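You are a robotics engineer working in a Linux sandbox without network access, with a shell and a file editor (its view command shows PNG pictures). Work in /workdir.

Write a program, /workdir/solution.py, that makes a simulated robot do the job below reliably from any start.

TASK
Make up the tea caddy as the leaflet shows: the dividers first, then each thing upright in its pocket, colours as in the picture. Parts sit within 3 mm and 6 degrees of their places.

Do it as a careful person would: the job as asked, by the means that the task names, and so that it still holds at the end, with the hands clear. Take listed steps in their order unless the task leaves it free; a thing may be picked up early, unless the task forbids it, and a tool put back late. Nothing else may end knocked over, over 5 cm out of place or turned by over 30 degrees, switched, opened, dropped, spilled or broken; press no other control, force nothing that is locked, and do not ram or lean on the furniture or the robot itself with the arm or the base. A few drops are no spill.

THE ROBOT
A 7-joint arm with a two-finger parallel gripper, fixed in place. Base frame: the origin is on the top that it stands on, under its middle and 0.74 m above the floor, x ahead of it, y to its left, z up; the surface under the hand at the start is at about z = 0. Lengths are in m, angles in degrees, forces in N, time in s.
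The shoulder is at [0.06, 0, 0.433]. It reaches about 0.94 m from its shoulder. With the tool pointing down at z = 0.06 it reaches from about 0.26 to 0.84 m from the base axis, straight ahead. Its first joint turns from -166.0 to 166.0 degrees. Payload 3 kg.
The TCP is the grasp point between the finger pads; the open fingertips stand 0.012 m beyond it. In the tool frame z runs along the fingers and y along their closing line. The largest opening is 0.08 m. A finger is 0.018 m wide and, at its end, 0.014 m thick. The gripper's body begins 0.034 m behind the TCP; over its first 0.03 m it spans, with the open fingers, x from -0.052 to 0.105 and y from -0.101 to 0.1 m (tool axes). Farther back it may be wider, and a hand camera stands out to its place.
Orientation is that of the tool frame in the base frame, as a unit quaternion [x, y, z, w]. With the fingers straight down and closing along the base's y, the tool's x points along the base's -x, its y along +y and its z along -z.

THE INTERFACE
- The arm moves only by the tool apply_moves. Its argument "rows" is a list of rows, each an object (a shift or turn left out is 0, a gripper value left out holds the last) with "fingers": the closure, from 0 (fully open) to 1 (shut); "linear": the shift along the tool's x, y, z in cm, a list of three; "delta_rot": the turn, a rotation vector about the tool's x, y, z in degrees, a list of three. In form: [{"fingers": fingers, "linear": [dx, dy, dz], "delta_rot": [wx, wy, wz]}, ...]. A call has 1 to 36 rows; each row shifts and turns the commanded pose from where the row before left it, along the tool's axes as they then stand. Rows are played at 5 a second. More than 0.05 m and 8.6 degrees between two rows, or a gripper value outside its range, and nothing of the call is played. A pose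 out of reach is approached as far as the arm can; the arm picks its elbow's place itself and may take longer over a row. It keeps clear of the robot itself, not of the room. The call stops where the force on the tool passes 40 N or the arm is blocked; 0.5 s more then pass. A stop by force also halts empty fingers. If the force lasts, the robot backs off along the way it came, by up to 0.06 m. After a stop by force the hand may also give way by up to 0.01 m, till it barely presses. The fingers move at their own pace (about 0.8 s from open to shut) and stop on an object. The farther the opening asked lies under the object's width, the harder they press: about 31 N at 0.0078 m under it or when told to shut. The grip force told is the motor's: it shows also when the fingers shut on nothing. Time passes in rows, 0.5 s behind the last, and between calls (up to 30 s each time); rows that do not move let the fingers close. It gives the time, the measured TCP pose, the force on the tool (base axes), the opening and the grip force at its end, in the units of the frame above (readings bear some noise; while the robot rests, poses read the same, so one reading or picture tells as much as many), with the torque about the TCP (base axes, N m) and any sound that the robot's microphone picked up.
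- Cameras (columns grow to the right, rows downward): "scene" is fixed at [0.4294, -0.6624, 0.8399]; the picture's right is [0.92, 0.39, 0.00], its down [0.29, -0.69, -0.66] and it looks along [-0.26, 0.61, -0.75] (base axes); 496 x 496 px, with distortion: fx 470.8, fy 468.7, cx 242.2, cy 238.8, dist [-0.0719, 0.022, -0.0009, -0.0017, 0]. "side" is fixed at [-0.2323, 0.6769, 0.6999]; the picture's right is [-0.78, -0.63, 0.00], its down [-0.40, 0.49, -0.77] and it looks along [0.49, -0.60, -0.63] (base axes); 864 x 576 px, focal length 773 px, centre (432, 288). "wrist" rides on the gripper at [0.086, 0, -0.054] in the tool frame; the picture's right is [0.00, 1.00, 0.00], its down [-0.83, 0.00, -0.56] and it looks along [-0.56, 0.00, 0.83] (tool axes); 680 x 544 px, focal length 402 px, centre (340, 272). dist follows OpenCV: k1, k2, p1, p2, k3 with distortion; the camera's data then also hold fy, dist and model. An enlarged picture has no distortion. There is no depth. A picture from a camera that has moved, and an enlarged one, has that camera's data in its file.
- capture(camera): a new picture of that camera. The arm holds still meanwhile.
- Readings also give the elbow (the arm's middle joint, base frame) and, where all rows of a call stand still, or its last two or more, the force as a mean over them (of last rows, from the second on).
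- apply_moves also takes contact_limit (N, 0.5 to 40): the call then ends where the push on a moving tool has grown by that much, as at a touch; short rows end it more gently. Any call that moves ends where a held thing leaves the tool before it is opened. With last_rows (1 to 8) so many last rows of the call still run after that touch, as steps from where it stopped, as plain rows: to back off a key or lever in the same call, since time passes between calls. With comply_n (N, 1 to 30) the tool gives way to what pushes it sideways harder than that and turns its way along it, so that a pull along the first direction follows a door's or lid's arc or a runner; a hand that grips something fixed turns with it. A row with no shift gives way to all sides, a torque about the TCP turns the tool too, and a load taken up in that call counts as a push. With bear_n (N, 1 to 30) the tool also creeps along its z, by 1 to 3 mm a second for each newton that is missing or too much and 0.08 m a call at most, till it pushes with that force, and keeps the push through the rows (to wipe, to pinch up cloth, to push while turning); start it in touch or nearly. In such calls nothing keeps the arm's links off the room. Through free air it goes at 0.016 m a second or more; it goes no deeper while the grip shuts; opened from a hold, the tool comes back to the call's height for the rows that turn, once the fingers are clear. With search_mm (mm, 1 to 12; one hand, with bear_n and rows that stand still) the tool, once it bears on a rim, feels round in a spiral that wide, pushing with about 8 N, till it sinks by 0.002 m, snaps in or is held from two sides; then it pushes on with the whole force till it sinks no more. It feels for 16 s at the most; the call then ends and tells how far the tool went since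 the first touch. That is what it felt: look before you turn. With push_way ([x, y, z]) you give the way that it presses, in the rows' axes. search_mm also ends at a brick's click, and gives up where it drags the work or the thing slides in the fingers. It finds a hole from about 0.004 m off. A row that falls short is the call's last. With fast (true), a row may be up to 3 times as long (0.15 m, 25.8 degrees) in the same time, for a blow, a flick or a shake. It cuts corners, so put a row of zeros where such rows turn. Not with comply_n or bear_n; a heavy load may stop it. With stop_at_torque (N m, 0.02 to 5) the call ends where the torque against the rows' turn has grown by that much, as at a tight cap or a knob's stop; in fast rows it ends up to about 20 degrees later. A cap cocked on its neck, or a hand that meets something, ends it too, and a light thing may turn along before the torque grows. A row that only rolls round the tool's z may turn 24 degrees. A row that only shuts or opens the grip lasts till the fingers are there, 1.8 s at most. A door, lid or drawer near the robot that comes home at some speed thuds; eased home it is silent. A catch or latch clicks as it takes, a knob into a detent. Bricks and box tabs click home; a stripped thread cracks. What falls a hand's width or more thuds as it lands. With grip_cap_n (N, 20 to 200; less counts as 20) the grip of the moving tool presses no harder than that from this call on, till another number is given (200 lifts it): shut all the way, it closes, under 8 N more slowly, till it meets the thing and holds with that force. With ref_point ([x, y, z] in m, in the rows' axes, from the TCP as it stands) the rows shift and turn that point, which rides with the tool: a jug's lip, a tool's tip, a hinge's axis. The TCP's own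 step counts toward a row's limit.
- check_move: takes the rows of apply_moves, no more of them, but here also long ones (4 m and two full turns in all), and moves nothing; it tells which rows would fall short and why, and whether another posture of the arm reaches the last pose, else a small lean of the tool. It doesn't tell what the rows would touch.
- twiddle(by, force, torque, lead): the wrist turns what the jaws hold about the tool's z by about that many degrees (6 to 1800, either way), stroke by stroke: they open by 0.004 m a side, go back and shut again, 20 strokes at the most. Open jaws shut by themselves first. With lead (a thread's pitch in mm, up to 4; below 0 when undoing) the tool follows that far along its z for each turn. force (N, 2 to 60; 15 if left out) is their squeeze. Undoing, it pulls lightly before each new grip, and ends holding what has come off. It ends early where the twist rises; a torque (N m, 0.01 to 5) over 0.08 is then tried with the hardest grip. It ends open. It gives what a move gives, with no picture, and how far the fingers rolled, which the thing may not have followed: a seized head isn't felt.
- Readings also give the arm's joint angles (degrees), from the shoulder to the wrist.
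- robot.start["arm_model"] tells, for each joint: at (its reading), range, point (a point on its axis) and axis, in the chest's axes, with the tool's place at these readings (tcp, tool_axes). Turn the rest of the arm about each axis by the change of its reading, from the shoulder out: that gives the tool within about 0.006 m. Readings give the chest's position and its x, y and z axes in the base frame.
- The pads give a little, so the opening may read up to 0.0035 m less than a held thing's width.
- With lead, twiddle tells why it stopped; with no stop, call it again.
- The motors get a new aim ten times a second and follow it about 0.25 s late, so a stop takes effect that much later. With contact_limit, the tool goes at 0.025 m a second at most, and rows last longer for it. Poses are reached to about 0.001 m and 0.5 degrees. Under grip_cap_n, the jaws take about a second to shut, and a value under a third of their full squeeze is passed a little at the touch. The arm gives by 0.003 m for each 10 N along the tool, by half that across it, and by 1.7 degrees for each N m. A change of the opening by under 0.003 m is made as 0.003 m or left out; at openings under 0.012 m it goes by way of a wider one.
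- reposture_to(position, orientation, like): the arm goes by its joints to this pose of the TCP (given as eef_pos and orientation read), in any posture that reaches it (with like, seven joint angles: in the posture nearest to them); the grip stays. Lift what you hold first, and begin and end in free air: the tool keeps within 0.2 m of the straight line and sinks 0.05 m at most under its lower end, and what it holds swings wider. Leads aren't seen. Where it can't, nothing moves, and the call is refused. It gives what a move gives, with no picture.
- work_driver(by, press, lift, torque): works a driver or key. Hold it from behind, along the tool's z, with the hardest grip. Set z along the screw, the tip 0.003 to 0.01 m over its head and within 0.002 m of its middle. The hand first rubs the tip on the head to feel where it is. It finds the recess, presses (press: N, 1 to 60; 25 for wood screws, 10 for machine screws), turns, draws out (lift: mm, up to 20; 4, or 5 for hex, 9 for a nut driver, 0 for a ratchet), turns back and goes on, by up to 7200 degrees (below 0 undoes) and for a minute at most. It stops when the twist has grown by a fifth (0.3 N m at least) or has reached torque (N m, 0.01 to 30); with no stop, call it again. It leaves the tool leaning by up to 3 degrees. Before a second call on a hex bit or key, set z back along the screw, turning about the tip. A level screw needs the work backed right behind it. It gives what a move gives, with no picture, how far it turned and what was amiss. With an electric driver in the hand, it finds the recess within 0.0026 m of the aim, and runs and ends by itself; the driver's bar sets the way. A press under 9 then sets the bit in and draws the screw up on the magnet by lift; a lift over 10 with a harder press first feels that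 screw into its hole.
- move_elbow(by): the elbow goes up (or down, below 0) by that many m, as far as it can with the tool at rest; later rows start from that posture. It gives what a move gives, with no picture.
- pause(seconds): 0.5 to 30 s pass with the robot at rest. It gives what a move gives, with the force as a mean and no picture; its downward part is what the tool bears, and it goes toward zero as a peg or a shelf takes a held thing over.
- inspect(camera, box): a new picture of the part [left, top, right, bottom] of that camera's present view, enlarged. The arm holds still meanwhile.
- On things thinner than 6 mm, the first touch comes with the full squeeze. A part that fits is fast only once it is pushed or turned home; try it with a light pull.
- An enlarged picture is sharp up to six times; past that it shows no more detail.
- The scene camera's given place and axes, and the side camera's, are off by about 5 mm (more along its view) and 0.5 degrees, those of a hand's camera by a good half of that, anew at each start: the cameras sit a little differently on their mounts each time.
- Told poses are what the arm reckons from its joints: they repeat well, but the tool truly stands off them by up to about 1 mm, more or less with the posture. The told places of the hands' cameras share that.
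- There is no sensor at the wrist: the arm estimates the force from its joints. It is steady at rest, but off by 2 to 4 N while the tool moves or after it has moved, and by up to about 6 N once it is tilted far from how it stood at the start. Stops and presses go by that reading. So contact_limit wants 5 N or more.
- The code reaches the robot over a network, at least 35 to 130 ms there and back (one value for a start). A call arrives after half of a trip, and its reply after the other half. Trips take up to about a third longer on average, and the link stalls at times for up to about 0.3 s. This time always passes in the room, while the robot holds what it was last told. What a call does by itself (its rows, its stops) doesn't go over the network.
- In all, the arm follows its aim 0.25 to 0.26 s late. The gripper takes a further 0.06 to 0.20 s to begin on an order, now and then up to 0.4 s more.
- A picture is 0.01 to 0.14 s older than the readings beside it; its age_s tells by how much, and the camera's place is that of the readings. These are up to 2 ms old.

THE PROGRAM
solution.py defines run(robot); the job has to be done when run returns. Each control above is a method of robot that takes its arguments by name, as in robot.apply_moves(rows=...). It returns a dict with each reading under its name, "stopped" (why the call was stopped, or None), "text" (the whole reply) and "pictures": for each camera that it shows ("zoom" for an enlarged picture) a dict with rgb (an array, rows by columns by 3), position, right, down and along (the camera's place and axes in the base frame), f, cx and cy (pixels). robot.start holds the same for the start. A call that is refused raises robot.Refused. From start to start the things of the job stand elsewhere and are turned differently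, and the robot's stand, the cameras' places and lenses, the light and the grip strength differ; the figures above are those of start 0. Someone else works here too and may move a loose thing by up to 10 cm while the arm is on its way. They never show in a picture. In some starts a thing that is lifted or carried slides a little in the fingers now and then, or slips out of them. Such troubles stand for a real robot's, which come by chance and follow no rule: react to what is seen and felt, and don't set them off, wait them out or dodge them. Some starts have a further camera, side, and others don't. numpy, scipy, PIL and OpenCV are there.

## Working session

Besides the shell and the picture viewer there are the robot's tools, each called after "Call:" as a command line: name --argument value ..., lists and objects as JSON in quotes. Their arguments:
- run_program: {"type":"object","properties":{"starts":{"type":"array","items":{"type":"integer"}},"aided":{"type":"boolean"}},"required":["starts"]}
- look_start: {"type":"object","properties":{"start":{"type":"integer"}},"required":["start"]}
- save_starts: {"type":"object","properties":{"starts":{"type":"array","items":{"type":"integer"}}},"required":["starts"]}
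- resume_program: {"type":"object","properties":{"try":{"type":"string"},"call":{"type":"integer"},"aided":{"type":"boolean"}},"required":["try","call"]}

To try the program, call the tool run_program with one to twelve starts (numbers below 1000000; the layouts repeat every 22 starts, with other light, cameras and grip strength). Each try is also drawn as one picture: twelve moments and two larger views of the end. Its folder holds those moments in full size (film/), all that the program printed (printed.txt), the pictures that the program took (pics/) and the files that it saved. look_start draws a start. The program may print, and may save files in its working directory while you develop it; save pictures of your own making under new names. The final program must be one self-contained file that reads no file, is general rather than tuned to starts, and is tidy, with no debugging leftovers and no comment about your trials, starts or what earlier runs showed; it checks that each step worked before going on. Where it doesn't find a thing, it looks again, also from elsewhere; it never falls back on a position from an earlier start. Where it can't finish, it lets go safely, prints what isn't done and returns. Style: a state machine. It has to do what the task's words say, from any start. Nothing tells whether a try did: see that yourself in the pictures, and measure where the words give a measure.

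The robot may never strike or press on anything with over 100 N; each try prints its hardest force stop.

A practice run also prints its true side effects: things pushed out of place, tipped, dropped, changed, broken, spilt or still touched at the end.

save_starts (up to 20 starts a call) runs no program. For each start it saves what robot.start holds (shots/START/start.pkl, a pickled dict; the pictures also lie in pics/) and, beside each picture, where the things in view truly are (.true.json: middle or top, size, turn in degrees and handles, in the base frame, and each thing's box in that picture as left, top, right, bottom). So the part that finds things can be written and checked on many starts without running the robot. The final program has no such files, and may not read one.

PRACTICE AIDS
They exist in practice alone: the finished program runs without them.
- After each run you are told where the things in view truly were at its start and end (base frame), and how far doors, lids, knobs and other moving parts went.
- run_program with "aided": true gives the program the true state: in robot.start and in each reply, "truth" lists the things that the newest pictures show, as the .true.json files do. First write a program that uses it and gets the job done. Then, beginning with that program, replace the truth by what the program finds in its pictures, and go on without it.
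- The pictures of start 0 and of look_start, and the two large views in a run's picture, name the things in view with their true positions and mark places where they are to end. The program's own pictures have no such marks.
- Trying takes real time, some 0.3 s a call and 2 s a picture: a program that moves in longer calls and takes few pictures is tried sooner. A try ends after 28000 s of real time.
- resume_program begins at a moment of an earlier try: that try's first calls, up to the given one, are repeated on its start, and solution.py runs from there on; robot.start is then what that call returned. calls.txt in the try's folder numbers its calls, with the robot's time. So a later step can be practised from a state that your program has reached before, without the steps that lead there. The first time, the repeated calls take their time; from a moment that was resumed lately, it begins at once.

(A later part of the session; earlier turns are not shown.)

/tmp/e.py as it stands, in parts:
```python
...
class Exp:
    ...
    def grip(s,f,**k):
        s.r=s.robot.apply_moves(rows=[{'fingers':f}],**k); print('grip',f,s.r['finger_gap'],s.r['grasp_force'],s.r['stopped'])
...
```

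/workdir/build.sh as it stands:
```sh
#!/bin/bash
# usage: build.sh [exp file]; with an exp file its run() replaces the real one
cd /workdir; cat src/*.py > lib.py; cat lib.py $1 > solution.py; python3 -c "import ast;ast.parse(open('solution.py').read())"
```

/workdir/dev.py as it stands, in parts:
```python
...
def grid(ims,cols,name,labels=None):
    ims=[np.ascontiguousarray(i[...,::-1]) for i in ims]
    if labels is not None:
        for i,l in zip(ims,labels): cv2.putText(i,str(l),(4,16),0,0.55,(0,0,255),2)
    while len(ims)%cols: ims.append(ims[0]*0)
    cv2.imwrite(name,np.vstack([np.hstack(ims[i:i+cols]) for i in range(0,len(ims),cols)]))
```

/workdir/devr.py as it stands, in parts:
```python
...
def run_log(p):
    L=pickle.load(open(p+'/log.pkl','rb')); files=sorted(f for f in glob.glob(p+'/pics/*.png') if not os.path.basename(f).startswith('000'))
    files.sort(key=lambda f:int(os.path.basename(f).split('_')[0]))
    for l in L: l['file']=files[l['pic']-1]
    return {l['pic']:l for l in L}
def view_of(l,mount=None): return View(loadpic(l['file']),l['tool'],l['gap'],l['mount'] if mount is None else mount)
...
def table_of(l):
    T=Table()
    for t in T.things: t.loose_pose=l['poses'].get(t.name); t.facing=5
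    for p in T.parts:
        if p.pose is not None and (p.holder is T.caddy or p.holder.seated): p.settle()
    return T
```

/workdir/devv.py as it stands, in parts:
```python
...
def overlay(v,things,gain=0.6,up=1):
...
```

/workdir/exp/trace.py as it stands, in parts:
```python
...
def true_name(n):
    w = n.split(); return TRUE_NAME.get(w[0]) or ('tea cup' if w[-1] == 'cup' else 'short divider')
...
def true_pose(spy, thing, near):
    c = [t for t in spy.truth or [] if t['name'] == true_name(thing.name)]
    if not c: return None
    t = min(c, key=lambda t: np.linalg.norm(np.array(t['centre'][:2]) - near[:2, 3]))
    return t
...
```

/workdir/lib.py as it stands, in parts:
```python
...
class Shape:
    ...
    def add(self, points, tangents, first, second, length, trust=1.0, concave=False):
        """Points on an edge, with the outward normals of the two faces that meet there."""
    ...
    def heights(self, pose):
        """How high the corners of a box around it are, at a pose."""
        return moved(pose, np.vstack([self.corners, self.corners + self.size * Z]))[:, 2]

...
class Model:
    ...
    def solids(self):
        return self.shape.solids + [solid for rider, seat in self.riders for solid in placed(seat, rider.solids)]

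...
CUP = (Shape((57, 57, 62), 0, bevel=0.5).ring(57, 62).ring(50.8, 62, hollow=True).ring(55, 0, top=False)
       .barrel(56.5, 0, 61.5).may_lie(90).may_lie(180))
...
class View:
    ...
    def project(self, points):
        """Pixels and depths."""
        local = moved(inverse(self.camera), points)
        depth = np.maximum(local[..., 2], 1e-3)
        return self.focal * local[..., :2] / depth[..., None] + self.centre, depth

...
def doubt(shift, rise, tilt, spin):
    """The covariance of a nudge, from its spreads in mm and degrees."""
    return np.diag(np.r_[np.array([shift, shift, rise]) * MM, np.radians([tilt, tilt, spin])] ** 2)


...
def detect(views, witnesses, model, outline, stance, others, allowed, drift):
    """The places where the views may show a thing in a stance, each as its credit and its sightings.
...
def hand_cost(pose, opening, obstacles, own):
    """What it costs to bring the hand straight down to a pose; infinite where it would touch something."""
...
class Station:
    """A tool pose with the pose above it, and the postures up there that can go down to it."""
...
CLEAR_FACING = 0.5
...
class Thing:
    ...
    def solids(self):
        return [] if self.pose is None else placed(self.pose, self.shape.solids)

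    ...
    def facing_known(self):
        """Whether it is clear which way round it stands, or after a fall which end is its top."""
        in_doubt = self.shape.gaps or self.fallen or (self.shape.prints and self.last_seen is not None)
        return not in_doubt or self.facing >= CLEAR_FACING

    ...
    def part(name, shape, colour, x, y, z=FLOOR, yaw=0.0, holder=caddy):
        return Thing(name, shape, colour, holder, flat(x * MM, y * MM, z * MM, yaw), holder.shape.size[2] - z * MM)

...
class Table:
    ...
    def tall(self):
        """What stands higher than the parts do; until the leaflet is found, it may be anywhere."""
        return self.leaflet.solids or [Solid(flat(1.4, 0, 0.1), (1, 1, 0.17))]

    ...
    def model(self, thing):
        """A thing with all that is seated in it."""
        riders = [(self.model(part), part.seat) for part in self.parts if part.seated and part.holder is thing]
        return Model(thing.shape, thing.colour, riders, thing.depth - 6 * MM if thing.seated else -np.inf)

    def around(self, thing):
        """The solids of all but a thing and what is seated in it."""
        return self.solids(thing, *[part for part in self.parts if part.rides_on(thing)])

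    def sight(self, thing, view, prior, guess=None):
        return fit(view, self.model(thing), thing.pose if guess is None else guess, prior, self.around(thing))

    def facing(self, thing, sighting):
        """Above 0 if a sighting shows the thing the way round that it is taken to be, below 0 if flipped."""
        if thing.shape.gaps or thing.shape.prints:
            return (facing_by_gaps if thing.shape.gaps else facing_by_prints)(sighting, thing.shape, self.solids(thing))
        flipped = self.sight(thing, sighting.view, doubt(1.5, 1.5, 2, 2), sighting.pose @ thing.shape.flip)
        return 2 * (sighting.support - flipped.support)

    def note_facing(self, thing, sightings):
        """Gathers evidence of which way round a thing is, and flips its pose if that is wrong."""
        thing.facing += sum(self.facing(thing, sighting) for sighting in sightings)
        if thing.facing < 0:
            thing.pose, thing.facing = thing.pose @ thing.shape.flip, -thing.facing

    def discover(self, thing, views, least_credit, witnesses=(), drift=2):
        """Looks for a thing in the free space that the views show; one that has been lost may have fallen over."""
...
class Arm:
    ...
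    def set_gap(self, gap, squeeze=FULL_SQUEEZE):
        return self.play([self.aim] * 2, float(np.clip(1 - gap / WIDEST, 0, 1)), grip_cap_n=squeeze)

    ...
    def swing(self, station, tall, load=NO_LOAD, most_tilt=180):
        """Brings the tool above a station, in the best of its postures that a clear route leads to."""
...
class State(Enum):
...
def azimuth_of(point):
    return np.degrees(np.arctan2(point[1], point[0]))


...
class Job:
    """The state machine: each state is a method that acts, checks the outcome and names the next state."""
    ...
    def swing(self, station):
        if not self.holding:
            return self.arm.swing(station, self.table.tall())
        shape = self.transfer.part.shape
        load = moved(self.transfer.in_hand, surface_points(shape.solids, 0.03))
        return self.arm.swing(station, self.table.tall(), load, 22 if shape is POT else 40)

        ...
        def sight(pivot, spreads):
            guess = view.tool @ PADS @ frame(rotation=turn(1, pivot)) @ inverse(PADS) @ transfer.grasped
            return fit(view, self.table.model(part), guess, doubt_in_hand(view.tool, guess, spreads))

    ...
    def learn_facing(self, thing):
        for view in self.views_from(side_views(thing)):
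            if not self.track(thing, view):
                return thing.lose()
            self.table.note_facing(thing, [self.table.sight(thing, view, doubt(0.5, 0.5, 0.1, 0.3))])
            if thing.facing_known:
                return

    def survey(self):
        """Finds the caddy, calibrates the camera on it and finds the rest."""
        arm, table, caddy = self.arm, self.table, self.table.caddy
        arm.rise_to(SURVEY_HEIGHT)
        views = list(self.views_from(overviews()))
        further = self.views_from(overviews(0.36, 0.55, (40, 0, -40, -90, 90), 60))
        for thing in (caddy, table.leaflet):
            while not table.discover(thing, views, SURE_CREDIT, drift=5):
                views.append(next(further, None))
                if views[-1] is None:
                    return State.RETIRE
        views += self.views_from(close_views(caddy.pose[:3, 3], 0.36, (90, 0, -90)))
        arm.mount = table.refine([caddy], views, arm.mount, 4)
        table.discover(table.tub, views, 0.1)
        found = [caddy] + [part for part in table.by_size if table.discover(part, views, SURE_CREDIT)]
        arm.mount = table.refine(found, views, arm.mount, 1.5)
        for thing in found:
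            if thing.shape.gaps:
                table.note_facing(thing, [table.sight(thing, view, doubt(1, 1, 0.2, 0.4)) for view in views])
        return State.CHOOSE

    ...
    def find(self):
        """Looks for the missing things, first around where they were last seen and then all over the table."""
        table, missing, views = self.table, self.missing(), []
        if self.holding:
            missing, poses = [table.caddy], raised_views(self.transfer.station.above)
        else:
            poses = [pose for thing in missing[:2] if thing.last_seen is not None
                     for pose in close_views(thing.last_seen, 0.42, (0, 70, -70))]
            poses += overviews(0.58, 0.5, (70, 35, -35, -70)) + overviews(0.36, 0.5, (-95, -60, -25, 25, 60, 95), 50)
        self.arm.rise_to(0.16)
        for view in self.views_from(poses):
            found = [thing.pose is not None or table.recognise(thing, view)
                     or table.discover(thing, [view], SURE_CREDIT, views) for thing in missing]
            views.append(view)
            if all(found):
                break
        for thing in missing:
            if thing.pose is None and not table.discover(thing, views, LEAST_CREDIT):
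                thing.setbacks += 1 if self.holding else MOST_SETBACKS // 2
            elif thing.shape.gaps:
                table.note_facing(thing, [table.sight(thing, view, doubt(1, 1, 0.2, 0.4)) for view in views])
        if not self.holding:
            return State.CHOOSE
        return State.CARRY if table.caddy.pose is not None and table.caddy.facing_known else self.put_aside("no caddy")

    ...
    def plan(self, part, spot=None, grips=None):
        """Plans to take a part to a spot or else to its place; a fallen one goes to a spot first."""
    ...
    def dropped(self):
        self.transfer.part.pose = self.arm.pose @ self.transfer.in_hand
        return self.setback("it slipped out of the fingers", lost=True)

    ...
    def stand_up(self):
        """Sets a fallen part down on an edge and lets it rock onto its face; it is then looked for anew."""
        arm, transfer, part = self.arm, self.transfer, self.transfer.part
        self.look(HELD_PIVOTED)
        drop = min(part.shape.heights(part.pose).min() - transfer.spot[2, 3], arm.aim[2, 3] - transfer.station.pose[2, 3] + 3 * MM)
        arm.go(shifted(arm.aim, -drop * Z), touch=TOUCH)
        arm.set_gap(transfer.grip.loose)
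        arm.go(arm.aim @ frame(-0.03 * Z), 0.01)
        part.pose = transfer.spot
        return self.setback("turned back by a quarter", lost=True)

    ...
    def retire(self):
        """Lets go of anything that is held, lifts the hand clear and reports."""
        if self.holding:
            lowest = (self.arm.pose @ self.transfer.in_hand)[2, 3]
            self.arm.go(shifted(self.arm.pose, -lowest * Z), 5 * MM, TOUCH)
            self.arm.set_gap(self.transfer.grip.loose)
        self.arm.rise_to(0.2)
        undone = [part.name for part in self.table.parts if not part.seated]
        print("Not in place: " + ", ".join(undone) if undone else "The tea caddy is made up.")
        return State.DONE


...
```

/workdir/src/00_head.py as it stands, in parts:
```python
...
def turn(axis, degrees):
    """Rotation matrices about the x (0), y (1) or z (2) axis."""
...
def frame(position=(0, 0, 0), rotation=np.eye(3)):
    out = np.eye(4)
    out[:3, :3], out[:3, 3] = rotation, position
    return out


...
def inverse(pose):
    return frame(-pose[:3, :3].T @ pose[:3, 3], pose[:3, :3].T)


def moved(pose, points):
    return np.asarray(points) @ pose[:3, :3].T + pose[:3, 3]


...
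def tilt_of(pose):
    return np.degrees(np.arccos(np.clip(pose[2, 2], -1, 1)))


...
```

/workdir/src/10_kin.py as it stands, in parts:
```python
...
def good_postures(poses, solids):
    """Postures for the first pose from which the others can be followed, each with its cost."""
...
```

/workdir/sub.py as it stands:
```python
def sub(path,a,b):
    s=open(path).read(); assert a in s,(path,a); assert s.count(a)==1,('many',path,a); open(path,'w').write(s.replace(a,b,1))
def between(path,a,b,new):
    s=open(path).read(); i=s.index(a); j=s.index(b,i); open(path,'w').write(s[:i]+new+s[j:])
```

```bash
cd /workdir && python3 - <<'EOF'
from sub import *
H,K,S,V,D,P,T,J=['src/'+n+'.py' for n in '00_head 10_kin 20_shapes 30_vision 40_detect 50_plan 60_parts 80_job'.split()]
sub(J,'''            elif thing.shape.gaps:
                table.note_facing(thing, [table.sight(thing, view, doubt(1, 1, 0.2, 0.4)) for view in views])
        if not self.holding''','''            elif not thing.facing_known:
                table.note_facing(thing, views)
        if not self.holding''')
sub(J,'''            if thing.shape.gaps:
                table.note_facing(thing, [table.sight(thing, view, doubt(1, 1, 0.2, 0.4)) for view in views])''','''            if not thing.facing_known:
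                table.note_facing(thing, views)''')
sub(J,'self.table.note_facing(thing, [self.table.sight(thing, view, doubt(0.5, 0.5, 0.1, 0.3))])','self.table.note_facing(thing, [view])')
between(T,'    def facing(self','        if thing.facing < 0','''    def facing(self, thing, view):
        """Above 0 if a view shows the thing the way round that it is taken to be, below 0 if flipped."""
        shape, seen = thing.shape, self.sight(thing, view, doubt(1, 1, 1.5 if thing.fallen else 0.2, 0.4))
        if shape.gaps or shape.prints:
            return (facing_by_gaps if shape.gaps else facing_by_prints)(seen, shape, self.solids(thing))
        return 2 * (seen.support - self.sight(thing, view, doubt(1.5, 1.5, 2, 2), seen.pose @ shape.flip).support)

    def note_facing(self, thing, views):
        """Gathers evidence of which way round a thing is, and flips its pose if that is wrong."""
        thing.facing += sum(self.facing(thing, view) for view in views)
''')
sub(T,'return not in_doubt or self.facing >= CLEAR_FACING','return self.seated or not in_doubt or self.facing >= CLEAR_FACING')
sub(J,'lowest = (self.arm.pose @ self.transfer.in_hand)[2, 3]','lowest = self.transfer.part.shape.heights(self.arm.pose @ self.transfer.in_hand).min()')
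sub(J,'"turned back by a quarter"','"turned up by a quarter"')
EOF
cat > exp/drop.py <<'EOF'

# ---- injected drops (dev)
DROP = ('pod', 'carton', 'cup')
_grasp, _find, _learn = Job.grasp, Job.find, Job.learn_facing
_done = set()
def _dropping(self):
    out = _grasp(self); tr = self.transfer; part = tr.part
    if out is State.CARRY and part.name.split()[-1] in DROP and part.name not in _done and tr.spot is None:
        _done.add(part.name)
        rng = np.random.default_rng(int(abs(part.pose[0, 3] * 1e5)))
        here = self.arm.aim; axis = int(rng.random() < 0.7); angle = rng.uniform(*DROP_TILT)
        for yaw in rng.permutation(np.arange(0, 360, 30)):
            pose = frame(here[:3, 3] + DROP_RISE * Z, turn(2, yaw) @ turn(1, 180) @ turn(axis, angle))
            postures, costs = good_postures([pose], self.table.tall())
            if len(costs) and hand_cost(pose, 0.06, self.table.solids(part), []) < 1 and self.arm.swing(Station(pose, pose, postures, costs), self.table.tall()):
                break
        print('DROP', part.name, 'axis', axis, 'angle %.0f' % angle)
        self.arm.set_gap(tr.grip.ready)
        self.arm.robot.pause(seconds=1.5)
        return self.dropped()
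    return out
def _state(self, thing):
    spy = self.arm.robot; t = None if thing.pose is None else true_pose(spy, thing, thing.pose)
    if t is None: t = [x for x in spy.truth or [] if x['name'] == true_name(thing.name)]; t = t[0] if t else None
    print('FOUND', thing.name, None if thing.pose is None else 'mid %s tilt %.0f facing %.2f' % (moved(thing.pose, thing.shape.size * Z / 2) * 1000, tilt_of(thing.pose), thing.facing), 'truth', t and (t['centre'], t['tilt']))
def _finding(self):
    missing = self.missing(); out = _find(self)
    for thing in missing: _state(self, thing)
    return out
def _learning(self, thing):
    _learn(self, thing); _state(self, thing)
Job.grasp, Job.find, Job.learn_facing = _dropping, _finding, _learning
DROP_TILT, DROP_RISE = (35, 60), 0.0
EOF
cat exp/trace.py exp/drop.py > /tmp/e.py; ./build.sh /tmp/e.py
python3 - <<'EOF'
from devr import *
import time
L=run_log('runs/028_start113'); T=table_of(L[144]); cup=[p for p in T.parts if p.name=='left cup'][0]
cup.last_seen=np.array([0.284,-0.197,0.1]); views=[]
for k in (144,145,146):
    v=view_of(L[k]); t0=time.time()
    for o,s in CUP.stances:
        print(k,[('%.2f'%c,moved(g[0].pose,(0,0,.031))*1000,round(tilt_of(g[0].pose)),round(azimuth_of(g[0].pose[:3,2])),[round(x.support,2) for x in g]) for c,g in detect([v],views,T.model(cup),o,s,T.around(cup),lambda s:np.ones(len(s),bool),2)],round(time.time()-t0,2))
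    views.append(v)
print(T.discover(cup,views,0.5),cup.pose); print([T.facing(cup,v) for v in views]); T.note_facing(cup,views); print(cup.facing,cup.pose)
ims=[overlay(v,[['left cup',CUP,T.sight(cup,v,doubt(1,1,1.5,1)).pose]],0.9,3) for v in views]
c=[(v.project(moved(cup.pose,(0,0,.031)))[0]*3).astype(int) for v in views]
grid([im[y-200:y+200,x-200:x+200] for im,(x,y) in zip(ims,c)],3,'v/s.png',[1,2,3])
EOF
```

```text
144 [('0.34', array([ 273.1 , -311.06,   34.94]), 0, -5, [np.float64(0.69)])] 0.31
144 [('0.19', array([ 281.82, -254.54,   28.72]), 93, 86, [np.float64(0.54)])] 0.54
144 [('0.12', array([ 273.08, -311.8 ,   36.1 ]), 180, 95, [np.float64(0.47)])] 0.71
145 [('0.72', array([ 273.37, -311.27,   34.28]), 0, 13, [np.float64(0.75), np.float64(0.69)])] 0.3
145 [('0.49', array([ 282.43, -254.19,   29.65]), 93, 85, [np.float64(0.57), np.float64(0.62)])] 0.58
145 [('0.18', array([ 273.36, -312.5 ,   34.31]), 179, 173, [np.float64(0.45), np.float64(0.43)])] 0.75
146 [('1.02', array([ 273.19, -311.12,   34.47]), 0, -74, [np.float64(0.67), np.float64(0.69), np.float64(0.73)])] 0.28
146 [('0.75', array([ 282.06, -254.19,   30.28]), 94, 85, [np.float64(0.63), np.float64(0.62), np.float64(0.56)]), ('-0.27', array([ 282.31, -320.7 ,   28.97]), 90, 13, [np.float64(0.37)])] 0.57
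146 [('0.66', array([ 272.92, -312.84,   33.49]), 180, -26, [np.float64(0.6), np.float64(0.58), np.float64(0.54)])] 0.79
True [[-0.   -1.    0.08  0.28]
 [-0.07  0.08  0.99 -0.29]
 [-1.   -0.   -0.07  0.03]
 [ 0.    0.    0.    1.  ]]
[np.float64(-0.16785268556521782), np.float64(-0.2162783903876424), np.float64(-0.16410388127213693)]
4.451765042775003 [[-0.   -1.    0.08  0.28]
 [-0.07  0.08  0.99 -0.29]
 [-1.   -0.   -0.07  0.03]
 [ 0.    0.    0.    1.  ]]
```

View /workdir/v/s.png

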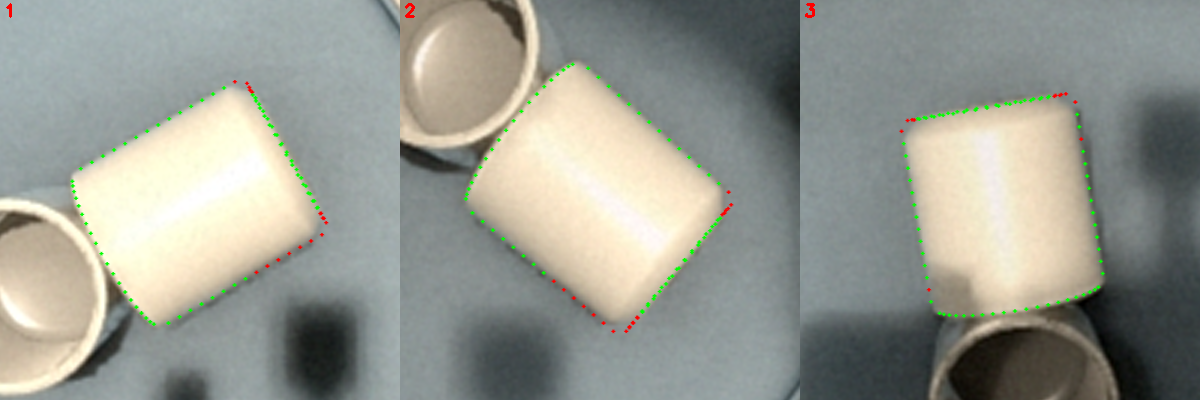

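Call:
run_program --starts '[8,12]' --aided true

```text
start 8: the program ran to its end; ended at 2102 s after 1548 calls; force stops 0; side effects: none; picture: runs/029_start8/film.png
truly, at the start (base frame, m): tea caddy middle [0.298, 0.151, 0.016], turned -94.0 degrees; long divider middle [0.39, 0.455, 0.015], turned -90.0 degrees; sugar pot lid middle [0.31, 0.385, 0.018], turned -90.0 degrees; short divider middle [0.34, 0.52, 0.015], turned -90.0 degrees; short divider middle [0.29, 0.52, 0.015], turned -90.0 degrees; purple coffee pod middle [0.177, -0.171, 0.02], turned 104.0 degrees; gold coffee pod middle [0.239, -0.266, 0.02], turned 85.0 degrees; sugar pot middle [0.21, 0.385, 0.024], turned -90.0 degrees; pod block middle [0.21, 0.517, 0.021], turned -90.0 degrees; tea cup middle [0.273, -0.07, 0.035], turned -90.0 degrees; tea cup middle [0.273, -0.16, 0.035], turned -90.0 degrees; mint tea carton middle [0.29, -0.258, 0.036], turned 10.0 degrees; breakfast tea carton middle [0.358, -0.266, 0.036], turned 179.0 degrees; camomile tea carton middle [0.37, -0.059, 0.036], turned -90.0 degrees; jasmine tea carton middle [0.37, -0.123, 0.036], turned -90.0 degrees; tea caddy leaflet middle [0.55, 0.108, 0.133], turned -89.0 degrees
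truly, at the end (base frame, m): tea caddy middle [0.298, 0.151, 0.016], turned -94.0 degrees; long divider middle [0.305, 0.151, 0.021], turned -94.0 degrees; sugar pot lid middle [0.271, 0.153, 0.057], turned -94.0 degrees; short divider middle [0.293, 0.093, 0.021], turned -4.0 degrees; short divider middle [0.302, 0.21, 0.021], turned -4.0 degrees; purple coffee pod middle [0.328, 0.152, 0.056], turned -67.0 degrees; gold coffee pod middle [0.335, 0.184, 0.044], turned 49.0 degrees; teal coffee pod middle [0.203, 0.402, 0.02], turned -102.0 degrees; sugar pot middle [0.272, 0.153, 0.03], turned -94.0 degrees; pod block middle [0.333, 0.148, 0.027], turned -94.0 degrees; tea cup middle [0.277, 0.246, 0.041], turned 41.0 degrees; tea cup middle [0.264, 0.06, 0.041], turned 82.0 degrees; mint tea carton middle [0.258, -0.277, 0.032], turned -90.0 degrees; breakfast tea carton middle [0.34, 0.257, 0.042], turned -94.0 degrees; camomile tea carton middle [0.265, 0.371, 0.02], turned 173.0 degrees; jasmine tea carton middle [0.324, 0.041, 0.042], turned -94.0 degrees
                                                                                                                                                                                                                                                                                                                                                                                                                                                                           
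                                                                                                                                                                                                                                                                                                                                                                                                                                                                                                                                                                                                                                                                                                                                                                                                                                                                                                                                                                                                                                                                                                                                                                                                                                                                                                                                                                                                                                                                                                                                                                                                                                                                                                                                                                                                                                                                                                                                                                                                                                                                               

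END calls 1548 pics 496 t=2102 cpu=242

start 12: the program ran to its end; ended at 1334 s after 920 calls; force stops 0; side effects: none; picture: runs/029_start12/film.png
truly, at the start (base frame, m): tea caddy middle [0.303, 0.165, 0.016], turned -90.0 degrees; long divider middle [0.39, 0.455, 0.015], turned -90.0 degrees; sugar pot lid middle [0.31, 0.385, 0.018], turned -90.0 degrees; short divider middle [0.34, 0.52, 0.015], turned -90.0 degrees; short divider middle [0.29, 0.52, 0.015], turned -90.0 degrees; purple coffee pod middle [0.29, -0.265, 0.02], turned -64.0 degrees; gold coffee pod middle [0.123, -0.258, 0.016], turned -150.0 degrees; teal coffee pod middle [0.213, -0.192, 0.02], turned -2.0 degrees; sugar pot middle [0.21, 0.385, 0.024], turned -90.0 degrees; pod block middle [0.21, 0.517, 0.021], turned -90.0 degrees; tea cup middle [0.273, -0.07, 0.035], turned -90.0 degrees; tea cup middle [0.273, -0.16, 0.035], turned -90.0 degrees; mint tea carton middle [0.207, -0.269, 0.036], turned -81.0 degrees; breakfast tea carton middle [0.381, -0.191, 0.036], turned -160.0 degrees; camomile tea carton middle [0.37, -0.059, 0.036], turned -90.0 degrees; jasmine tea carton middle [0.37, -0.123, 0.036], turned -90.0 degrees
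truly, at the end (base frame, m): tea caddy middle [0.303, 0.165, 0.016], turned -90.0 degrees; long divider middle [0.311, 0.166, 0.021], turned -90.0 degrees; sugar pot lid middle [0.277, 0.165, 0.057], turned -90.0 degrees; short divider middle [0.303, 0.107, 0.021], turned 0.0 degrees; short divider middle [0.304, 0.223, 0.021], turned 0.0 degrees; purple coffee pod middle [0.338, 0.165, 0.044], turned -170.0 degrees; gold coffee pod middle [0.038, -0.209, 0.016], turned 121.0 degrees; teal coffee pod middle [0.338, 0.129, 0.044], turned -78.0 degrees; sugar pot middle [0.277, 0.165, 0.03], turned -90.0 degrees; pod block middle [0.338, 0.165, 0.027], turned -90.0 degrees; tea cup middle [0.225, -0.092, 0.032], turned 12.0 degrees; tea cup middle [0.276, 0.073, 0.041], turned 135.0 degrees; mint tea carton middle [0.338, 0.089, 0.042], turned 90.0 degrees; breakfast tea carton middle [0.371, -0.191, 0.02], turned -108.0 degrees; camomile tea carton middle [0.339, 0.243, 0.042], turned -90.0 degrees; jasmine tea carton middle [0.375, -0.126, 0.02], turned -56.0 degrees
                                                                                                                                                                                                                                                                                                                                                                                                                                                                            
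                                                                                                                                                                                                                                                                                                                                                                                                                                                                                                                                                                                                                                                                                                                                                                                                                                                                                                                                                                                                                                                                                                                                                                                                                                                                                                                                                                                                                                                                                                                                                                                                                                                                                                                                                                                                                                                                                                                                                                                                                                                                               

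END calls 920 pics 281 t=1334 cpu=195
```

```bash
cd /workdir && cat > sd.sh <<'EOF'
#!/bin/bash
# drop-test summary
for d in "$@"; do echo == $d; grep -E "^(DROP|FOUND|STAND_UP|FINAL|Trace|Not|  File|[A-Za-z]*Error)|^[a-z ]+: |   plan.*spot|stopped" $d/printed.txt | grep -v "touch z=0.0[2-9].*gap" | sed -E 's/ +/ /g; s/cpu=.*//; s/: it slipped out of the fingers/ slipped/' | grep -v " slipped$" | cut -c1-135; done
EOF
chmod +x sd.sh; ./sd.sh runs/029*
```

```text
== runs/029_start12
FOUND pod block mid [209.61 518.87 18.2 ] tilt 0 facing 0.00 truth ([0.21, 0.517, 0.021], 0)
FOUND right divider mid [341.57 522.62 12.27] tilt 0 facing 1.65 truth ([0.34, 0.52, 0.015], 0)
FOUND left divider mid [290.34 521.78 15.06] tilt 0 facing 0.82 truth ([0.29, 0.52, 0.015], 0)
DROP purple pod axis 1 angle 53
FOUND purple pod mid [ 277.07 -239.76 18.18] tilt 0 facing 0.00 truth ([0.276, -0.241, 0.02], 0)
DROP gold pod axis 1 angle 40
FOUND gold pod mid [373.34 -31.81 17.25] tilt 0 facing 0.00 truth ([0.038, -0.209, 0.016], 180)
DROP teal pod axis 1 angle 58
FOUND teal pod mid [ 212.56 -188.74 19.06] tilt 90 facing 0.24 truth ([0.212, -0.19, 0.02], 87)
FOUND teal pod mid [ 211.03 -186.79 19.23] tilt 89 facing 0.57 truth ([0.212, -0.19, 0.02], 87)
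 plan yellow carton grip [ 0. 0. 58.] yaw 360 lean -0 cost 171 spot
gold pod: not where it was
FOUND gold pod mid [ 511.57 -543.13 18.38] tilt 90 facing 0.90 truth ([0.038, -0.209, 0.016], 180)
 plan gold pod grip [-5.71 0. 22.65] yaw 180 lean 72 cost 324 spot
gold pod: not where it was
FOUND gold pod mid [ 634.08 -534.46 19.96] tilt 89 facing 1.35 truth ([0.038, -0.209, 0.016], 180)
DROP red carton axis 1 angle 36
FOUND red carton mid [ 371.25 -190.96 18.23] tilt 90 facing 1.68 truth ([0.371, -0.191, 0.02], 90)
DROP yellow carton axis 1 angle 47
FOUND yellow carton mid [210.65 517.67 17.43] tilt 89 facing 0.84 truth ([0.211, 0.516, 0.02], 90)
 plan yellow carton grip [ 5.97 0. 42.23] yaw 360 lean 84 cost 290 spot
STAND_UP yellow carton #448 t=639 
yellow carton: turned up by a quarter
FOUND yellow carton mid [202.65 522.61 35.52] tilt 0 facing 0.00 truth ([0.202, 0.521, 0.036], 0)
FOUND yellow carton mid [202.61 522.75 35.75] tilt 0 facing 0.54 truth ([0.202, 0.521, 0.036], 0)
 plan green carton grip [ 0. 0. 58.] yaw 180 lean 12 cost 197 spot
 plan teal pod grip [-4.01 0. 25.26] yaw 360 lean -42 cost 291 spot
STAND_UP teal pod #532 t=758 
teal pod: turned up by a quarter
FOUND teal pod mid [ 109.62 -257.58 17.79] tilt 0 facing 0.00 truth ([0.109, -0.258, 0.016], 0)
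DROP blue carton axis 1 angle 40
FOUND blue carton mid [ 376.35 -126. 17.75] tilt 91 facing 1.70 truth ([0.375, -0.126, 0.02], 90)
DROP green carton axis 0 angle 58
FOUND green carton mid [169.59 448.84 28.96] tilt 92 facing 2.36 truth ([0.167, 0.448, 0.035], 86)
 plan green carton grip [ 0. 5.87 42.85] yaw 90 lean 78 cost 145 spot
STAND_UP green carton #674 t=959 
green carton: turned up by a quarter
FOUND green carton mid [207.15 514.42 36.21] tilt 0 facing 0.00 truth ([0.207, 0.513, 0.036], 0)
FOUND green carton mid [206.7 513.98 35.93] tilt 0 facing 0.61 truth ([0.207, 0.513, 0.036], 0)
DROP left cup axis 0 angle 44
FOUND left cup None truth ([0.242, -0.082, 0.042], 45)
FOUND left cup None truth ([0.242, -0.082, 0.042], 45)
DROP right cup axis 1 angle 43
FOUND right cup mid [ 299.34 -116.39 36.74] tilt 0 facing 0.00 truth ([0.299, -0.117, 0.035], 0)
Not in place: gold pod, red carton, blue carton, left cup
FINAL BAD gold pod 508.3 mm 0 deg tilt 180; red carton 466.4 mm 18 deg tilt 90; blue carton 187.4 mm 34 deg tilt 90; left cup 184.8 mm 
== runs/029_start8
FOUND right divider mid [340.61 520.35 14.88] tilt 0 facing 0.74 truth ([0.34, 0.52, 0.015], 0)
DROP gold pod axis 1 angle 44
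FOUND gold pod mid [ 221.28 -275.17 18.43] tilt 0 facing 0.00 truth ([0.221, -0.276, 0.02], 0)
 plan purple pod grip [ 0. 0. 32.2] yaw 255 lean 45 cost 498 spot
DROP purple pod axis 1 angle 41
FOUND purple pod mid [180.94 572.26 18.28] tilt 0 facing 0.00 truth ([0.179, 0.573, 0.02], 180)
purple pod: not where it was
FOUND purple pod mid [181.87 576.5 17.65] tilt 0 facing 0.00 truth ([0.179, 0.573, 0.02], 180)
FOUND purple pod mid [325.78 152.3 43.69] tilt 1 facing 0.00 truth ([0.328, 0.151, 0.056], 151)
purple pod: not where it was
FOUND purple pod mid [328.97 151.76 42.35] tilt 1 facing 0.00 truth ([0.328, 0.151, 0.056], 151)
purple pod: not where it was
FOUND purple pod mid [329.15 152.04 42.3 ] tilt 1 facing 0.00 truth ([0.328, 0.151, 0.056], 151)
purple pod: not where it was
 plan teal pod grip [ 0. 0. 32.2] yaw 270 lean 45 cost 458 spot
DROP teal pod axis 1 angle 55
FOUND teal pod mid [179.46 496.64 19.26] tilt 89 facing 1.71 truth ([0.179, 0.5, 0.02], 87)
DROP red carton axis 0 angle 40
FOUND red carton mid [ 330.26 -227.27 17.54] tilt 90 facing 0.87 truth ([0.33, -0.228, 0.02], 90)
DROP yellow carton axis 1 angle 47
FOUND yellow carton mid [369.06 -59.98 17.93] tilt 90 facing 0.81 truth ([0.368, -0.06, 0.02], 90)
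DROP blue carton axis 0 angle 40
FOUND blue carton mid [ 386.12 -122.86 34.26] tilt 0 facing 0.00 truth ([0.386, -0.123, 0.036], 0)
FOUND blue carton mid [ 386.98 -122.77 34.48] tilt 0 facing 0.82 truth ([0.386, -0.123, 0.036], 0)
DROP green carton axis 1 angle 51
FOUND green carton mid [ 258.56 -272.36 26.99] tilt 90 facing 5.64 truth ([0.258, -0.277, 0.032], 90)
 plan right cup grip [ 0. 0. 60.] yaw 75 lean 12 cost 187 spot
 plan red carton grip [-4.46 0. 45.61] yaw 360 lean -48 cost 389 spot
STAND_UP red carton #967 t=1285 
red carton: turned up by a quarter
FOUND red carton mid [ 282.67 -161.63 34.6 ] tilt 0 facing 0.00 truth ([0.282, -0.163, 0.036], 0)
FOUND red carton mid [ 282.5 -161.02 34.64] tilt 0 facing 0.66 truth ([0.282, -0.163, 0.036], 0)
 #992 apply_moves stopped: stopped in row 5: the held thing left the tool; the commanded pose is now the measured one z=0.1522 F=[0.8, 
red carton: it did not come up
FOUND red carton mid [ 281.47 -169.1 35.04] tilt 0 facing 0.00 truth ([0.281, -0.17, 0.036], 0)
FOUND red carton mid [ 281.49 -169.59 35.09] tilt 0 facing 0.74 truth ([0.281, -0.17, 0.036], 0)
 plan sugar pot grip [ 0. 0. 43.] yaw 90 lean -0 cost 160 spot
 plan sugar pot grip [ 0. 0. 43.] yaw 90 lean -0 cost 153 spot
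 plan teal pod grip [ 5.48 0. 23.24] yaw 360 lean 66 cost 155 spot
 plan teal pod grip [ 5.48 0. 23.24] yaw 360 lean 66 cost 144 spot
teal pod: the fingers were stopped beside it
 plan teal pod grip [ 4.46 -0. 24.81] yaw 180 lean -48 cost 412 spot
teal pod: the fingers were stopped beside it
 plan teal pod grip [ 5.48 0. 23.24] yaw 360 lean 66 cost 578 spot
teal pod: the fingers were stopped beside it
 plan teal pod grip [ 4.46 -0. 24.81] yaw 180 lean -48 cost 791 spot
teal pod: the fingers were stopped beside it
 plan teal pod grip [ 5.48 0. 23.24] yaw 360 lean 66 cost 979 spot
STAND_UP teal pod #1121 t=1504 
teal pod: turned up by a quarter
 plan green carton grip [ 0. 5.97 42.23] yaw 90 lean 84 cost 294 spot
green carton: not where it was
FOUND green carton mid [ 266.01 -269.31 36.49] tilt 0 facing 0.00 truth ([0.258, -0.277, 0.032], 90)
FOUND green carton None truth ([0.258, -0.277, 0.032], 90)
FOUND green carton mid [ 258.17 -268.56 27. ] tilt 90 facing 2.39 truth ([0.258, -0.277, 0.032], 90)
 plan green carton grip [ 0. 5.97 42.23] yaw 90 lean 84 cost 797 spot
green carton: not where it was
FOUND green carton mid [ 265.78 -269.13 36.41] tilt 0 facing 0.00 truth ([0.258, -0.277, 0.032], 90)
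FOUND green carton None truth ([0.258, -0.277, 0.032], 90)
FOUND green carton mid [ 258.16 -268.17 28.58] tilt 89 facing 2.15 truth ([0.258, -0.277, 0.032], 90)
 plan green carton grip [ 0. 5.97 42.23] yaw 90 lean 84 cost 1168 spot
green carton: not where it was
FOUND green carton mid [ 258.87 -271.7 27.06] tilt 90 facing 6.44 truth ([0.258, -0.277, 0.032], 90)
 plan green carton grip [ 0. 5.87 42.85] yaw 90 lean 78 cost 1482 spot
green carton: not where it was
FOUND green carton mid [ 258.46 -268.4 26.86] tilt 91 facing 2.37 truth ([0.258, -0.277, 0.032], 90)
 plan left cup grip [ 0. 0. 60.] yaw 225 lean -0 cost 197 spot
left cup: it does not go in
DROP left cup axis 1 angle 58
FOUND left cup mid [ 231.15 -168.52 34.03] tilt 0 facing 0.00 truth ([0.231, -0.169, 0.035], 0)
 plan yellow carton grip [-4.46 0. 45.61] yaw 360 lean -48 cost 389 spot
STAND_UP yellow carton #1405 t=1888 
yellow carton: turned up by a quarter
FOUND yellow carton mid [266.31 371.43 17.76] tilt 89 facing 0.86 truth ([0.265, 0.371, 0.02], 90)
 plan yellow carton grip [ 5.71 0. 43.45] yaw 360 lean 72 cost 164 spot
yellow carton: the fingers were stopped beside it
 plan yellow carton grip [ 5.71 0. 43.45] yaw 360 lean 72 cost 553 spot
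yellow carton: the fingers were stopped beside it
 plan yellow carton grip [ 5.71 0. 43.45] yaw 360 lean 72 cost 948 spot
yellow carton: the fingers were stopped beside it
 plan yellow carton grip [ 5.71 0. 43.45] yaw 360 lean 72 cost 1360 spot
yellow carton: the fingers were stopped beside it
DROP right cup axis 1 angle 51
FOUND right cup mid [184.94 556.2 33.91] tilt 0 facing 0.00 truth ([0.184, 0.556, 0.035], 0)
Not in place: purple pod, teal pod, yellow carton, green carton
FINAL BAD purple pod 13.3 mm 0 deg tilt 152; teal pod unseen; yellow carton 164.6 mm 87 deg tilt 90; green carton 355.9 mm 4 deg tilt 9
```

```bash
cd /workdir; cat > crop.py <<'EOF'
from devr import *
def crops(run,items,name='v/s.png',cols=4,half=0.06,size=340,gain=0.7):
    """items: (pic, point, things)"""
    L=run_log(run); ims=[]
    for k,pt,things in items:
        v=view_of(L[k]); up=3; im=overlay(v,things,gain,up); (x,y),d=v.project(np.array(pt)); h=int(half*402/d*up); x,y=int(x*up),int(y*up)
        im=np.pad(im,((900,900),(900,900),(0,0)))[max(y+900-h,0):y+900+h,max(x+900-h,0):x+900+h]
        ims.append(cv2.resize(im,(size,size),interpolation=cv2.INTER_AREA))
    grid(ims,cols,name,[i[0] for i in items])
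def seen(run,name,cond):
    L=run_log(run); out=[]
    for k,l in L.items():
        for t in l['truth'] or []:
            if name in t['name'] and cond(t) and l['in_hand'] is None:
                cam=(l['tool']@l['mount']); loc=moved(inverse(cam),t['centre'])
                if abs(loc[0]/loc[2])<0.75 and abs(loc[1]/loc[2])<0.6: out.append((k,t['centre'],round(float(np.linalg.norm(loc)),2),t['tilt']))
    return out
EOF
python3 - <<'EOF'
from crop import *
r='runs/029_start8'
a=seen(r,'purple',lambda t:t['tilt']>170); print(a)
b=seen(r,'teal',lambda t:80<t['tilt']<100); b.sort(key=lambda x:x[2]); print(b[:12])
c=seen(r,'camomile',lambda t:t['tilt']>80 and t['centre'][1]>0.3); c.sort(key=lambda x:x[2]); print(c[:6])
d=seen(r,'mint',lambda t:t['tilt']>80); d.sort(key=lambda x:x[2]); print(d[:6])
a.sort(key=lambda x:x[2])
crops(r,[(x[0],x[1],[]) for x in a[:1]+a[2:3]+a[4:5]+a[-1:]+b[:1]+b[2:3]+b[6:7]+b[11:12]+c[:1]+c[5:6]+d[:2]])
EOF
```

```text
[(85, [0.179, 0.573, 0.02], 0.41, 180), (86, [0.179, 0.573, 0.02], 0.41, 180), (87, [0.179, 0.573, 0.02], 0.41, 180), (88, [0.179, 0.573, 0.02], 0.18, 180), (89, [0.179, 0.573, 0.02], 0.18, 180), (90, [0.179, 0.573, 0.02], 0.13, 180), (91, [0.179, 0.573, 0.02], 0.4, 180), (92, [0.179, 0.573, 0.02], 0.4, 180), (93, [0.179, 0.573, 0.02], 0.4, 180), (94, [0.179, 0.573, 0.02], 0.48, 180), (102, [0.179, 0.573, 0.02], 0.55, 180), (103, [0.179, 0.573, 0.02], 0.18, 180), (104, [0.179, 0.573, 0.02], 0.18, 180), (105, [0.179, 0.573, 0.02], 0.13, 180)]
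[(361, [0.173, 0.507, 0.02], 0.12, 87), (365, [0.173, 0.507, 0.02], 0.12, 87), (369, [0.173, 0.507, 0.02], 0.12, 87), (363, [0.173, 0.507, 0.02], 0.14, 87), (367, [0.173, 0.507, 0.02], 0.14, 87), (359, [0.173, 0.507, 0.02], 0.16, 87), (360, [0.173, 0.507, 0.02], 0.16, 87), (364, [0.173, 0.507, 0.02], 0.16, 87), (368, [0.173, 0.507, 0.02], 0.16, 87), (362, [0.173, 0.507, 0.02], 0.2, 87), (366, [0.173, 0.507, 0.02], 0.2, 87), (323, [0.173, 0.507, 0.02], 0.24, 87)]
[(459, [0.265, 0.371, 0.02], 0.13, 90), (461, [0.265, 0.371, 0.02], 0.13, 90), (463, [0.265, 0.371, 0.02], 0.13, 90), (465, [0.265, 0.371, 0.02], 0.13, 90), (460, [0.265, 0.371, 0.02], 0.16, 90), (462, [0.265, 0.371, 0.02], 0.16, 90)]
[(325, [0.258, -0.277, 0.032], 0.15, 90), (374, [0.258, -0.277, 0.032], 0.17, 90), (382, [0.258, -0.277, 0.032], 0.17, 90), (390, [0.258, -0.277, 0.032], 0.17, 90), (401, [0.258, -0.277, 0.032], 0.17, 90), (339, [0.258, -0.277, 0.032], 0.19, 90)]
```

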